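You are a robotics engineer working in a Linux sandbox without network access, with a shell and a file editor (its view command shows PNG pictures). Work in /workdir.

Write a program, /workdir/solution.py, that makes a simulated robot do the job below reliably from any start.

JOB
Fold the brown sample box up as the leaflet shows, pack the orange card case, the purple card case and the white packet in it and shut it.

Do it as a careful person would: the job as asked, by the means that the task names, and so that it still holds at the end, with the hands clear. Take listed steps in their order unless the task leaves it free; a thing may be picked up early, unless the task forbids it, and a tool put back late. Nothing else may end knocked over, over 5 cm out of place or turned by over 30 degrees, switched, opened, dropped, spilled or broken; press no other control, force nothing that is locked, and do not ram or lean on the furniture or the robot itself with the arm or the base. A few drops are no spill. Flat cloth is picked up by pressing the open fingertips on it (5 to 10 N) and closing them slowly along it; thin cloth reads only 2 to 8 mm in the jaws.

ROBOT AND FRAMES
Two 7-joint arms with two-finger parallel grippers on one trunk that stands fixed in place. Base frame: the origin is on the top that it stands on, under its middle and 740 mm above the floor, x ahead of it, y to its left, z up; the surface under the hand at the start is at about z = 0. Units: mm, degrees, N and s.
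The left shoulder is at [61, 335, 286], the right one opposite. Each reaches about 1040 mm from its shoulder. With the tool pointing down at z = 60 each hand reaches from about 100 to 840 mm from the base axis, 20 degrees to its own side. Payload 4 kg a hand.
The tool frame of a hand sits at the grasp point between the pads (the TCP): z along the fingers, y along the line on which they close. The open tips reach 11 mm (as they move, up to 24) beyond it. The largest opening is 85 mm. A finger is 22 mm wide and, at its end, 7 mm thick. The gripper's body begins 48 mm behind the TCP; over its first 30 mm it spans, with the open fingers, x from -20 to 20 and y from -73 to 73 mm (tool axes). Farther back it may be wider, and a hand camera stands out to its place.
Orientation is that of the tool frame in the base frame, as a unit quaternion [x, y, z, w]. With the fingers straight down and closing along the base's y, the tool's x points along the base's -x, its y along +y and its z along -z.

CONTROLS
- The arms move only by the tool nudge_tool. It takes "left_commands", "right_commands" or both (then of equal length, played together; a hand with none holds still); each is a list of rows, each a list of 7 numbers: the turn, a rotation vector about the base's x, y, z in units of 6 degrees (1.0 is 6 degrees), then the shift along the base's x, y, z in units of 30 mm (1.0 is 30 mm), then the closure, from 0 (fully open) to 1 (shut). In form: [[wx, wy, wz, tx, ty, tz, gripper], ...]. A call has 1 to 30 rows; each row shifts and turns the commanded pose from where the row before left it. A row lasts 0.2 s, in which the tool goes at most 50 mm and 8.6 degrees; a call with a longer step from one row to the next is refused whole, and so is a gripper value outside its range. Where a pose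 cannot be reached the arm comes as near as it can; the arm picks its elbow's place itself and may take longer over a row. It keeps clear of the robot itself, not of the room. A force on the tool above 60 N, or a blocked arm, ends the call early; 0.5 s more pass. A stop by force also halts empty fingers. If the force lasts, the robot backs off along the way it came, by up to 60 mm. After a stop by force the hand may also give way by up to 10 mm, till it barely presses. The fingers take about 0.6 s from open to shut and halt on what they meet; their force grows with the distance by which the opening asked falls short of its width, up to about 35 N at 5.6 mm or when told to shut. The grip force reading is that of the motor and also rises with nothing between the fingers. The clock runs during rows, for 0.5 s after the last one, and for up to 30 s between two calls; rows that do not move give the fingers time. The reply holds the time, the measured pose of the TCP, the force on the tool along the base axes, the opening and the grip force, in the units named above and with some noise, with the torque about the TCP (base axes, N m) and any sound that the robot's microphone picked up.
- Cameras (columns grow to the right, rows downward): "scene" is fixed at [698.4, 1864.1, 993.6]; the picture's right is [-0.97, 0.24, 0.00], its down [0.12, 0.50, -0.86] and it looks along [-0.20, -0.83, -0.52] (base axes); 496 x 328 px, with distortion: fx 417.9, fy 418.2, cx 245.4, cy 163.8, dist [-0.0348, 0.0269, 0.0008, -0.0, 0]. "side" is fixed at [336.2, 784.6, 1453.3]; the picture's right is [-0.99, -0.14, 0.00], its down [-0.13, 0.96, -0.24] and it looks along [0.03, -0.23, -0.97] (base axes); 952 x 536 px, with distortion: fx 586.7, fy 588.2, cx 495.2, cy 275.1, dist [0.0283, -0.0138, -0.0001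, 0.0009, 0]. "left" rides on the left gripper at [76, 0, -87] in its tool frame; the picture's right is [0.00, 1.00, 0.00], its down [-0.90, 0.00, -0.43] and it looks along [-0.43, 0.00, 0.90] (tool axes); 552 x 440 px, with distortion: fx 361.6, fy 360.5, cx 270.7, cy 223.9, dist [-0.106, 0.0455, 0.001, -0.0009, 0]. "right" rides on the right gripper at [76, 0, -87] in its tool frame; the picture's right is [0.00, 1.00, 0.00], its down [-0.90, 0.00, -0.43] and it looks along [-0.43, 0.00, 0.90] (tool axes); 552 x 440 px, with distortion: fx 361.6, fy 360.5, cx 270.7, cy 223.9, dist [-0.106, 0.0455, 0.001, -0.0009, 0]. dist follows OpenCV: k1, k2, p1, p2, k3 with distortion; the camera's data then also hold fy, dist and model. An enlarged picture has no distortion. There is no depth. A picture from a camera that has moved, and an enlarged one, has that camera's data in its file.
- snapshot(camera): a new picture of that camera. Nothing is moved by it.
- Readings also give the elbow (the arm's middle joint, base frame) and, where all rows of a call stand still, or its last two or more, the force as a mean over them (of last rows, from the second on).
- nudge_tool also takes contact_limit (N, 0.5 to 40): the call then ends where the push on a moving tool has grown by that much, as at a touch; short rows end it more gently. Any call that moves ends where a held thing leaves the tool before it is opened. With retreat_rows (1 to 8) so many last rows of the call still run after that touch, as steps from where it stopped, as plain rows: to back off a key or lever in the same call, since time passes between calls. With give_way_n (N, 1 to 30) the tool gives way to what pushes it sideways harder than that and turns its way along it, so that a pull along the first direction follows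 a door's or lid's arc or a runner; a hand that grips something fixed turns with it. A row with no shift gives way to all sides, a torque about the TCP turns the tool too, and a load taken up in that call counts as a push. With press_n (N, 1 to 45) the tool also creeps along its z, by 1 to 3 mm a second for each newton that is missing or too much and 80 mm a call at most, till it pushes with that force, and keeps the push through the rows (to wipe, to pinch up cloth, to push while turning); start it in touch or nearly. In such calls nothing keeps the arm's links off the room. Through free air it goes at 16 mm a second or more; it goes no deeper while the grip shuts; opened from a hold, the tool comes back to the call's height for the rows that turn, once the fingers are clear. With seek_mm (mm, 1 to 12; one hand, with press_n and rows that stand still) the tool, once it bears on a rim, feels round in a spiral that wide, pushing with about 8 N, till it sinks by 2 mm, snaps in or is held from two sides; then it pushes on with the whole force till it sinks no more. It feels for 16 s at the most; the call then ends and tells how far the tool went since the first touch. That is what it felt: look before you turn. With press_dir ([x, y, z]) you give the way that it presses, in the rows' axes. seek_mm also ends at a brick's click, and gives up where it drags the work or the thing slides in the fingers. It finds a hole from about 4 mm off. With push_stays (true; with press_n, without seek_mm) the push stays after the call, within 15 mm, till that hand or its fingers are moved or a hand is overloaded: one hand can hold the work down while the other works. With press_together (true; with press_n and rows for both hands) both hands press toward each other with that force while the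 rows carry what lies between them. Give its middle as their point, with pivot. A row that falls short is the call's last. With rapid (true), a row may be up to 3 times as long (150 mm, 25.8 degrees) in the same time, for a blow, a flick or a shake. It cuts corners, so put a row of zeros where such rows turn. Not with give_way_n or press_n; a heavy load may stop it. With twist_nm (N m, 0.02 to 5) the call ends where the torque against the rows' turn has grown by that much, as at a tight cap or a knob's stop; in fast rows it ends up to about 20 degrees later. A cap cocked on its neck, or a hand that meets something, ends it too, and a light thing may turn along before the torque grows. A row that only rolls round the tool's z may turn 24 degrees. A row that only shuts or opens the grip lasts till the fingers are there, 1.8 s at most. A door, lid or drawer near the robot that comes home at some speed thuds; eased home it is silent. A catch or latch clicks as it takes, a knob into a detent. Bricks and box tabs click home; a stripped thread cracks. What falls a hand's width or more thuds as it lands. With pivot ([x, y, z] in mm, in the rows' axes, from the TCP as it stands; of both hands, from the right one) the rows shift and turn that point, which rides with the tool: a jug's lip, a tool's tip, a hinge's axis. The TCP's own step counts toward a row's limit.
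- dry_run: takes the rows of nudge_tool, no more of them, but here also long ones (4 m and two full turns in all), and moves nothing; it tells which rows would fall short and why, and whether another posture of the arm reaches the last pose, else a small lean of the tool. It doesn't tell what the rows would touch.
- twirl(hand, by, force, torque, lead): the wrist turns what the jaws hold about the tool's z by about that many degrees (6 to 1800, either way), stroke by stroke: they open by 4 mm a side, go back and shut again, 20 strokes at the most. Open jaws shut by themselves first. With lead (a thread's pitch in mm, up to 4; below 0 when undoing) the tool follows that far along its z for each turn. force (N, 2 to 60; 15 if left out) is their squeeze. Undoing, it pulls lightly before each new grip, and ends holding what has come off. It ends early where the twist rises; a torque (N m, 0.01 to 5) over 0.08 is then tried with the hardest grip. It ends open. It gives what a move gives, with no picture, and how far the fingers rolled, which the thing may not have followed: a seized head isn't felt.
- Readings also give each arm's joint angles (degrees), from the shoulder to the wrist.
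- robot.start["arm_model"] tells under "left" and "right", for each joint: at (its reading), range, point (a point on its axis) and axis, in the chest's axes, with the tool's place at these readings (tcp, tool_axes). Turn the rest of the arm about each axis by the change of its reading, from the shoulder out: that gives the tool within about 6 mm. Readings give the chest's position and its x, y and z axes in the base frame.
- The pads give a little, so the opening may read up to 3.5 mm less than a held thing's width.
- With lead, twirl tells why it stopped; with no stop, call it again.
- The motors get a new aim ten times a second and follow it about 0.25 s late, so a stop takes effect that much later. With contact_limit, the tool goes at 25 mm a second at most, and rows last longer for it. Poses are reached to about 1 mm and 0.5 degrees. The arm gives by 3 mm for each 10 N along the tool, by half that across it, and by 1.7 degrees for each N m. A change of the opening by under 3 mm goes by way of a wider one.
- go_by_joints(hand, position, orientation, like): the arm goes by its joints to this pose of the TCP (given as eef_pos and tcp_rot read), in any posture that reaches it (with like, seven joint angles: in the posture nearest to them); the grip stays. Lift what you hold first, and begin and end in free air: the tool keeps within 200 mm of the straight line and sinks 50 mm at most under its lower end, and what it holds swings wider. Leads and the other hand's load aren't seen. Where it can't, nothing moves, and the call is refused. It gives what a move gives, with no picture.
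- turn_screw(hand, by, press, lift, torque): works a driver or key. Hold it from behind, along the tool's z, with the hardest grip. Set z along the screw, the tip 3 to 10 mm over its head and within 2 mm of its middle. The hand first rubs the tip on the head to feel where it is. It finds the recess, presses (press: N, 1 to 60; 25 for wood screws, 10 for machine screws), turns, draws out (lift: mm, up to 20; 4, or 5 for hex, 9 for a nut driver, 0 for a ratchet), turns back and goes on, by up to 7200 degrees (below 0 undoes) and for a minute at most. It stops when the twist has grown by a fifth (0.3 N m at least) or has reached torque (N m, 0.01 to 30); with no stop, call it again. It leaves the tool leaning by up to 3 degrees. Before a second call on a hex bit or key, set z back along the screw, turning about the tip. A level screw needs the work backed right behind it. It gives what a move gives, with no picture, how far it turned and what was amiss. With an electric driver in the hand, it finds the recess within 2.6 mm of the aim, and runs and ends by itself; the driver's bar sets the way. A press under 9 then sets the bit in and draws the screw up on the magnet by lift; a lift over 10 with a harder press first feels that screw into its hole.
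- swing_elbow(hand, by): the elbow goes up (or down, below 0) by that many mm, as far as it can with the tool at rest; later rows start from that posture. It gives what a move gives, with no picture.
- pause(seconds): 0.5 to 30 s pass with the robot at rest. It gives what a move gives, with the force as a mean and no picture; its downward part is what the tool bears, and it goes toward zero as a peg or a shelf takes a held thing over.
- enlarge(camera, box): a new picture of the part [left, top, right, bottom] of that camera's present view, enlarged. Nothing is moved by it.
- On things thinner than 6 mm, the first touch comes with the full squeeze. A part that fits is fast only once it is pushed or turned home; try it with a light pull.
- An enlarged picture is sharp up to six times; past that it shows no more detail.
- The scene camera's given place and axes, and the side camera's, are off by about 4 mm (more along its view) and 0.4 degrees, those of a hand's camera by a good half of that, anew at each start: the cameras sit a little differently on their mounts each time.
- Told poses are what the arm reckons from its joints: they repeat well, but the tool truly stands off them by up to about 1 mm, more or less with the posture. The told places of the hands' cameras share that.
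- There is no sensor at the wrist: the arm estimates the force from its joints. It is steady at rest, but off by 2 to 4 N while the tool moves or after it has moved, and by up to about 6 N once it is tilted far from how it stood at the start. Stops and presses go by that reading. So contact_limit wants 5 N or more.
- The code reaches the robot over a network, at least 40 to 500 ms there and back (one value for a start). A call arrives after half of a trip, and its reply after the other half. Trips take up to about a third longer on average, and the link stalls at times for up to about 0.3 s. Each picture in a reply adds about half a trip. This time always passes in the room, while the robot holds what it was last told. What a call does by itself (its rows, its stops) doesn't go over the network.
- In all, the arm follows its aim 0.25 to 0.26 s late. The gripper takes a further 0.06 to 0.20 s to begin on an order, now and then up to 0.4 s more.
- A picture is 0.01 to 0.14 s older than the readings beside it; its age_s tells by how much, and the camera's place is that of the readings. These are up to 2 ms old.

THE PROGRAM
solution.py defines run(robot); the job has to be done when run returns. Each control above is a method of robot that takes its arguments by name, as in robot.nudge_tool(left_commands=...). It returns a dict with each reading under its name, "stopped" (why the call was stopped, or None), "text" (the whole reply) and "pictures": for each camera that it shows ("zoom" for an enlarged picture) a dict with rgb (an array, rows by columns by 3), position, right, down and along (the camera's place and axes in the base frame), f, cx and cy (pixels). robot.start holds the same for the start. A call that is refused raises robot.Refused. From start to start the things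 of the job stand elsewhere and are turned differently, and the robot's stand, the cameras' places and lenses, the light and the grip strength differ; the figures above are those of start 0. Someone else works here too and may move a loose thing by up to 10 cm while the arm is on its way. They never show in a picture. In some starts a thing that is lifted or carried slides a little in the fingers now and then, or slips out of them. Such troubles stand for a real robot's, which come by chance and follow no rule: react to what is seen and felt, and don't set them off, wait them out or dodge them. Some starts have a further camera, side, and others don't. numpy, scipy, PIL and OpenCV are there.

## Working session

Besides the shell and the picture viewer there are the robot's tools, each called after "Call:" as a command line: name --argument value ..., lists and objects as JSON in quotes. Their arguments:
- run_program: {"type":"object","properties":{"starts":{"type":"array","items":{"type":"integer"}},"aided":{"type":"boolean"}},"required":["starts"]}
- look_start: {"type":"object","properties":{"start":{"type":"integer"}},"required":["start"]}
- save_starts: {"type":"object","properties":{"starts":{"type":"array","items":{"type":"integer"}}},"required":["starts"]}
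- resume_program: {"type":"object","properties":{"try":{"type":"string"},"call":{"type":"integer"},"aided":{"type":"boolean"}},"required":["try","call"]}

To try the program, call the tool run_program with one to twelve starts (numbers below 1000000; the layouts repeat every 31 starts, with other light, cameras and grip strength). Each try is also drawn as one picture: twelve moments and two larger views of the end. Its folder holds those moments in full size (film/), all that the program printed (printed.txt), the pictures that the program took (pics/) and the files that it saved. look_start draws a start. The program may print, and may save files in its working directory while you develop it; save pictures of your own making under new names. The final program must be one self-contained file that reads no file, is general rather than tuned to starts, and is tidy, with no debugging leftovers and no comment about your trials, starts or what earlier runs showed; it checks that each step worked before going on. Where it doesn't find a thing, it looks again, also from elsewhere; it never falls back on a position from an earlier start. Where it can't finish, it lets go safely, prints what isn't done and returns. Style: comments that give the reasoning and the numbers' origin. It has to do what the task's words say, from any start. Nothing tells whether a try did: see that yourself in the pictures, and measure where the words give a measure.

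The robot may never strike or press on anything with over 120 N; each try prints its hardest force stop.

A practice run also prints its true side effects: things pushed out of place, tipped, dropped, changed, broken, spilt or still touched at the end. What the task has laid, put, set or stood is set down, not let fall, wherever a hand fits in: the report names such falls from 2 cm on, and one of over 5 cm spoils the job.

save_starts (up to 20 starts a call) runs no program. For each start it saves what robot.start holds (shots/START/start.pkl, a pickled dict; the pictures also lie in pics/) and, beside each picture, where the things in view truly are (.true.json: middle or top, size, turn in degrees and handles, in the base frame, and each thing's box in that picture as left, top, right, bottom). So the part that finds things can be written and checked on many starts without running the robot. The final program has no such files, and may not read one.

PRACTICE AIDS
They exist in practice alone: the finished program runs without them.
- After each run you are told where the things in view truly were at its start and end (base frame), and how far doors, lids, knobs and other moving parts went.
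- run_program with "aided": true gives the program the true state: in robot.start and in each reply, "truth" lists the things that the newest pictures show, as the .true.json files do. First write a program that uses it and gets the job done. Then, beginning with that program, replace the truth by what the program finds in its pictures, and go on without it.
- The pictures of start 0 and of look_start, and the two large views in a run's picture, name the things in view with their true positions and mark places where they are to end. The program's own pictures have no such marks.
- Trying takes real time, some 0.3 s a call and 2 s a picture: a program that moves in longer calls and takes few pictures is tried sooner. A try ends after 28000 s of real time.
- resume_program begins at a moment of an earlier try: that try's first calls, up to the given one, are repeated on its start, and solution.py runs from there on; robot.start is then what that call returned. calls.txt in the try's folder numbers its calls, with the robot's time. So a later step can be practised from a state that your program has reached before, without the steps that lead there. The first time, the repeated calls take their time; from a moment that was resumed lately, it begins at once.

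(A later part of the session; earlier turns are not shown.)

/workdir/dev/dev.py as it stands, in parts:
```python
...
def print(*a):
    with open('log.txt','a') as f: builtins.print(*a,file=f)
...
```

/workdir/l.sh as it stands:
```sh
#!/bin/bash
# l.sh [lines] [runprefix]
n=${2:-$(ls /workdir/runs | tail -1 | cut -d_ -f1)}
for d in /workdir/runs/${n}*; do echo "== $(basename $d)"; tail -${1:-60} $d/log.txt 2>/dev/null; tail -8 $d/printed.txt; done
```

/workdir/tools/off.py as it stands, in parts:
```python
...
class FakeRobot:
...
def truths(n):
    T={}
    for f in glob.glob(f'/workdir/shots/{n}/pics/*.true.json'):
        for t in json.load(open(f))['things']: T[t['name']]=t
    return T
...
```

Call:
resume_program --try "021_start26" --call 29 --aided true

```text
start 26: the program ran to its end; ended at 102 s after 16 calls; force stops 0; side effects: samples is still touched; picture: runs/022_start26/film.png
truly, at the start (base frame, mm): brown sample box middle [218.0, 77.0, 2.0], turned 172.0 degrees; orange card case middle [474.0, -4.0, 9.0], turned -36.0 degrees; brown sample box inside top [218.0, 75.0, 3.0], turned 172.0 degrees; purple card case middle [364.0, -264.0, 9.0], turned -152.0 degrees; white packet middle [483.0, -217.0, 10.0], turned -101.0 degrees; brown sample box left front ear middle [374.0, 152.0, 2.0], turned to -0.0 degrees (shut 90.0, open 0.0); brown sample box left side middle [361.0, 56.0, 2.0], turned to 0.0 degrees (shut 90.0, open 0.0); brown sample box left back ear middle [347.0, -36.0, 2.0], turned to 0.0 degrees (shut 90.0, open 0.0); brown sample box front wall middle [231.0, 170.0, 2.0], turned to -0.0 degrees (shut 90.0, open 0.0); brown sample box wall top middle [235.0, 196.0, 2.0], turned to -0.0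 degrees (shut 90.0, open 0.0); brown sample box inner wall middle [239.0, 221.0, 2.0], turned to -0.0 degrees (shut 90.0, open 0.0); brown sample box left lid wing middle [324.0, -127.0, 2.0], turned to 0.0 degrees (shut 90.0, open 0.0); brown sample box back wall middle [204.0, -16.0, 2.0], turned to -0.0 degrees (shut 90.0, open 0.0); brown sample box lid flap middle [179.0, -188.0, 2.0], turned to 0.0 degrees (shut 90.0, open 0.0); brown sample box lid middle [191.0, -104.0, 2.0], turned to -0.0 degrees (shut 90.0, open 0.0); brown sample box right front ear middle [89.0, 194.0, 2.0], turned to -0.0 degrees (shut 90.0, open 0.0)
truly, at the end (base frame, mm): brown sample box middle [300.0, 35.0, 2.0], turned 172.0 degrees; orange card case middle [478.0, -4.0, 9.0], turned -34.0 degrees; brown sample box inside top [299.0, 34.0, 3.0], turned 172.0 degrees; purple card case middle [403.0, -288.0, 9.0], turned -175.0 degrees; white packet middle [483.0, -217.0, 10.0], turned -101.0 degrees; brown sample box front wall middle [313.0, 129.0, 2.0], turned to 0.7 degrees (shut 90.0, open 0.0); brown sample box wall top middle [317.0, 154.0, 2.0], turned to -0.0 degrees (shut 90.0, open 0.0); brown sample box inner wall middle [320.0, 179.0, 2.0], turned to -0.0 degrees (shut 90.0, open 0.0); brown sample box right front ear middle [177.0, 151.0, 17.0], turned to -1.5 degrees (shut 90.0, open 0.0); brown sample box left front ear middle [421.0, 94.0, 36.0], turned to 76.5 degrees (shut 90.0, open 0.0); brown sample box right side middle [163.0, 55.0, 17.0], turned to 44.2 degrees (shut 90.0, open 0.0); brown sample box left side middle [433.0, 16.0, 20.0], turned to 55.3 degrees (shut 90.0, open 0.0); brown sample box back wall middle [286.0, -58.0, 2.0], turned to -0.0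 degrees (shut 90.0, open 0.0); brown sample box right back ear middle [150.0, -38.0, 17.0], turned to -0.1 degrees (shut 90.0, open 0.0); brown sample box left back ear middle [419.0, -77.0, 20.0], turned to 0.0 degrees (shut 90.0, open 0.0); brown sample box lid middle [273.0, -146.0, 2.0], turned to 0.0 degrees (shut 90.0, open 0.0)
truly, parts that move: brown sample box left front ear turns from 90 (shut) to 0 (open) degrees: -0 at the start, -0 to 77.1 on the way, 76.5 at the end; brown sample box left side turns from 90 (shut) to 0 (open) degrees: 0 at the start, 0 to 65.2 on the way, 55.3 at the end; brown sample box left back ear turns from 90 (shut) to 0 (open) degrees: 0 at the start, 0 to 0.1 on the way, 0 at the end; brown sample box front wall turns from 90 (shut) to 0 (open) degrees: -0 at the start, -0 to 0.8 on the way, 0.7 at the end; brown sample box wall top turns from 90 (shut) to 0 (open) degrees: -0 at the start, -0 to -0 on the way, -0 at the end; brown sample box inner wall turns from 90 (shut) to 0 (open) degrees: -0 at the start, -0 to -0 on the way, -0 at the end; brown sample box left lid wing turns from 90 (shut) to 0 (open) degrees: 0 at the start, 0 to 0 on the way, -0 at the end; brown sample box back wall turns from 90 (shut) to 0 (open) degrees: -0 at the start, -0.3 to 0.1 on the way, -0 at the end
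```

```bash
cd /workdir && ./l.sh
```

```text
== 022_start26
[30] begin t=76 box [219.0, 76.8] y171.2 LS=55 RS=66 LFE=77 | l [-0.4, 35.7, 3.5] f[-2, -2, 14] | r [-97.9, -97.1, 75.5] f[0, 0, 1]
   plan 11 worker right cam -135 hold [-70.0, -25.0, 9.0] roll -99 lean [-0.0, -28.0]
[30] let go t=76 box [219.0, 76.8] y171.2 LS=55 RS=66 LFE=77 | l [-0.4, 35.7, 3.5] f[-2, -2, 14] | r [-97.9, -97.1, 75.5] f[0, 0, 1]
[33] held t=84 box [218.6, 76.8] y171.4 LS=55 RS=66 LFE=77 | l [-70.7, -26.3, 7.0] f[1, 0, 16] | r [-318.4, 94.2, 127.5] f[1, 0, 1]
[34] there t=88 box [218.6, 76.8] y171.4 LS=55 RS=66 LFE=77 | l [-70.7, -26.3, 7.0] f[0, 1, 16] | r [154.1, -104.4, 75.1] f[0, 1, 1]
[35] 4 aim [154.2, -104.0, 14.0]  t=90 box [221.2, 76.4] y170.8 LS=55 RS=40 LFE=77 | r [165.8, -108.0, 21.6] f[13, -1, 13]
[36] 7 aim [140.9, -104.0, 8.0]  t=91 box [236.0, 68.0] y168.6 LS=55 RS=25 LFE=77 RFE=-2 | r [151.6, -107.4, 12.0] f[14, -3, 8]
[37] 10 aim [119.4, -105.5, 8.0]  t=92 box [249.2, 60.8] y165.3 LS=55 RS=24 LFE=77 | r [130.5, -109.8, 13.4] f[14, -4, 9]
[38] 13 aim [98.9, -97.1, 8.0]  t=94 box [264.6, 49.8] y164.0 LS=55 RS=24 LFE=77 | r [110.7, -103.1, 13.7] f[14, -5, 10]
[39] 16 aim [88.1, -86.0, 8.0]  t=95 box [279.2, 42.0] y165.7 LS=55 RS=24 LFE=77 | r [99.5, -92.2, 13.2] f[14, -7, 9]
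[40] 19 aim [83.2, -68.0, 8.0]  t=96 box [296.0, 37.2] y170.1 LS=55 RS=23 LFE=76 RFE=-2 | r [91.0, -73.4, 12.1] f[10, -5, 6]
[41] 22 aim [89.2, -48.1, 8.0]  t=97 box [299.6, 35.0] y171.9 LS=55 RS=44 LFE=76 RFE=-2 | r [88.5, -48.0, 7.9] f[0, 1, 1]
[42] 25 aim [92.5, -43.2, 8.0]  t=98 box [299.6, 35.0] y171.9 LS=55 RS=44 LFE=76 RFE=-2 | r [91.7, -43.2, 7.8] f[0, 0, 1]
[43] 28 aim [89.7, -88.4, 8.0]  t=100 box [299.6, 35.2] y171.7 LS=55 RS=44 LFE=76 RFE=-2 | r [88.8, -88.2, 7.7] f[1, 1, -1]
[44] 31 aim [95.0, -94.2, 52.7]  t=101 box [299.6, 35.2] y171.7 LS=55 RS=44 LFE=76 RFE=-2 | r [94.5, -93.6, 52.2] f[0, 1, 0]
[45] 34 aim [95.0, -94.2, 75.0]  t=102 box [299.6, 35.2] y171.7 LS=55 RS=44 LFE=76 RFE=-2 | r [94.5, -93.9, 74.9] f[0, 1, 0]
```

```bash
cd /workdir && python3 - <<'E'
import sys; sys.path.insert(0,'tools')
from off import *
T=truths(26)
for k in ('orange card case','white packet','brown sample box','brown sample box lid'): print(T[k])
print([k for k in T if 'brown' not in k])
print(FakeRobot(26).start['arm_model']['left'])
E
```

```text
{'name': 'orange card case', 'centre': [474.0, -4.0, 9.0], 'size': [59.0, 99.0, 18.0], 'yaw': -36.0, 'tilt': 0, 'foot_top_z': [0.0, 18.0], 'box': [72, 118, 187, 221]}
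{'name': 'white packet', 'centre': [483.0, -217.0, 10.0], 'size': [44.0, 66.0, 20.0], 'yaw': -101.0, 'tilt': 0, 'foot_top_z': [0.0, 20.0]}
{'name': 'brown sample box', 'centre': [218.0, 77.0, 2.0], 'size': [243.0, 143.0, 3.0], 'yaw': 172.0, 'tilt': 0, 'foot_top_z': [0.0, 3.0], 'box': [98, -8, 265, 41]}
{'name': 'brown sample box lid', 'centre': [191.0, -104.0, 2.0], 'moves': 'turns', 'axis': [-0.99, 0.14, 0.0], 'pivot': [201.0, -38.0, 2.0], 'now': -0.0, 'shut_open': [90.0, 0.0], 'box': [18, -4, 49, 4]}
['orange card case', 'purple card case', 'white packet']
{'at': [-0.69, 21.71, -38.22, 90.87, 13.89, 72.27, 140.17], 'range': [[-175.0, 175.0], [-126.0, 126.0], [-175.0, 175.0], [2.0, 145.0], [-175.0, 175.0], [-117.0, 117.0], [-175.0, 175.0]], 'point': [[60.0, 330.0, -128.3], [59.9, 335.4, 0.0], [137.7, 342.7, 195.5], [211.9, 338.6, 392.4], [360.8, 206.4, 330.4], [438.2, 141.7, 298.1], [438.0, 141.6, 130.6]], 'axis': [[0.0, 0.0, -1.0], [-0.0121, 0.9999, 0.0], [0.3698, 0.0045, 0.9291], [0.5653, 0.7925, -0.2288], [0.7317, -0.6098, -0.3047], [0.6402, 0.7682, -0.0003], [-0.0003, 0.0, -1.0]], 'slides': [False, False, False, False, False, False, False], 'tcp': [437.9, 141.5, -11.4], 'tool_axes': [[-1.0, -0.0005, 0.0003], [-0.0005, 1.0, -0.0001], [-0.0003, 0.0, -1.0]]}
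```

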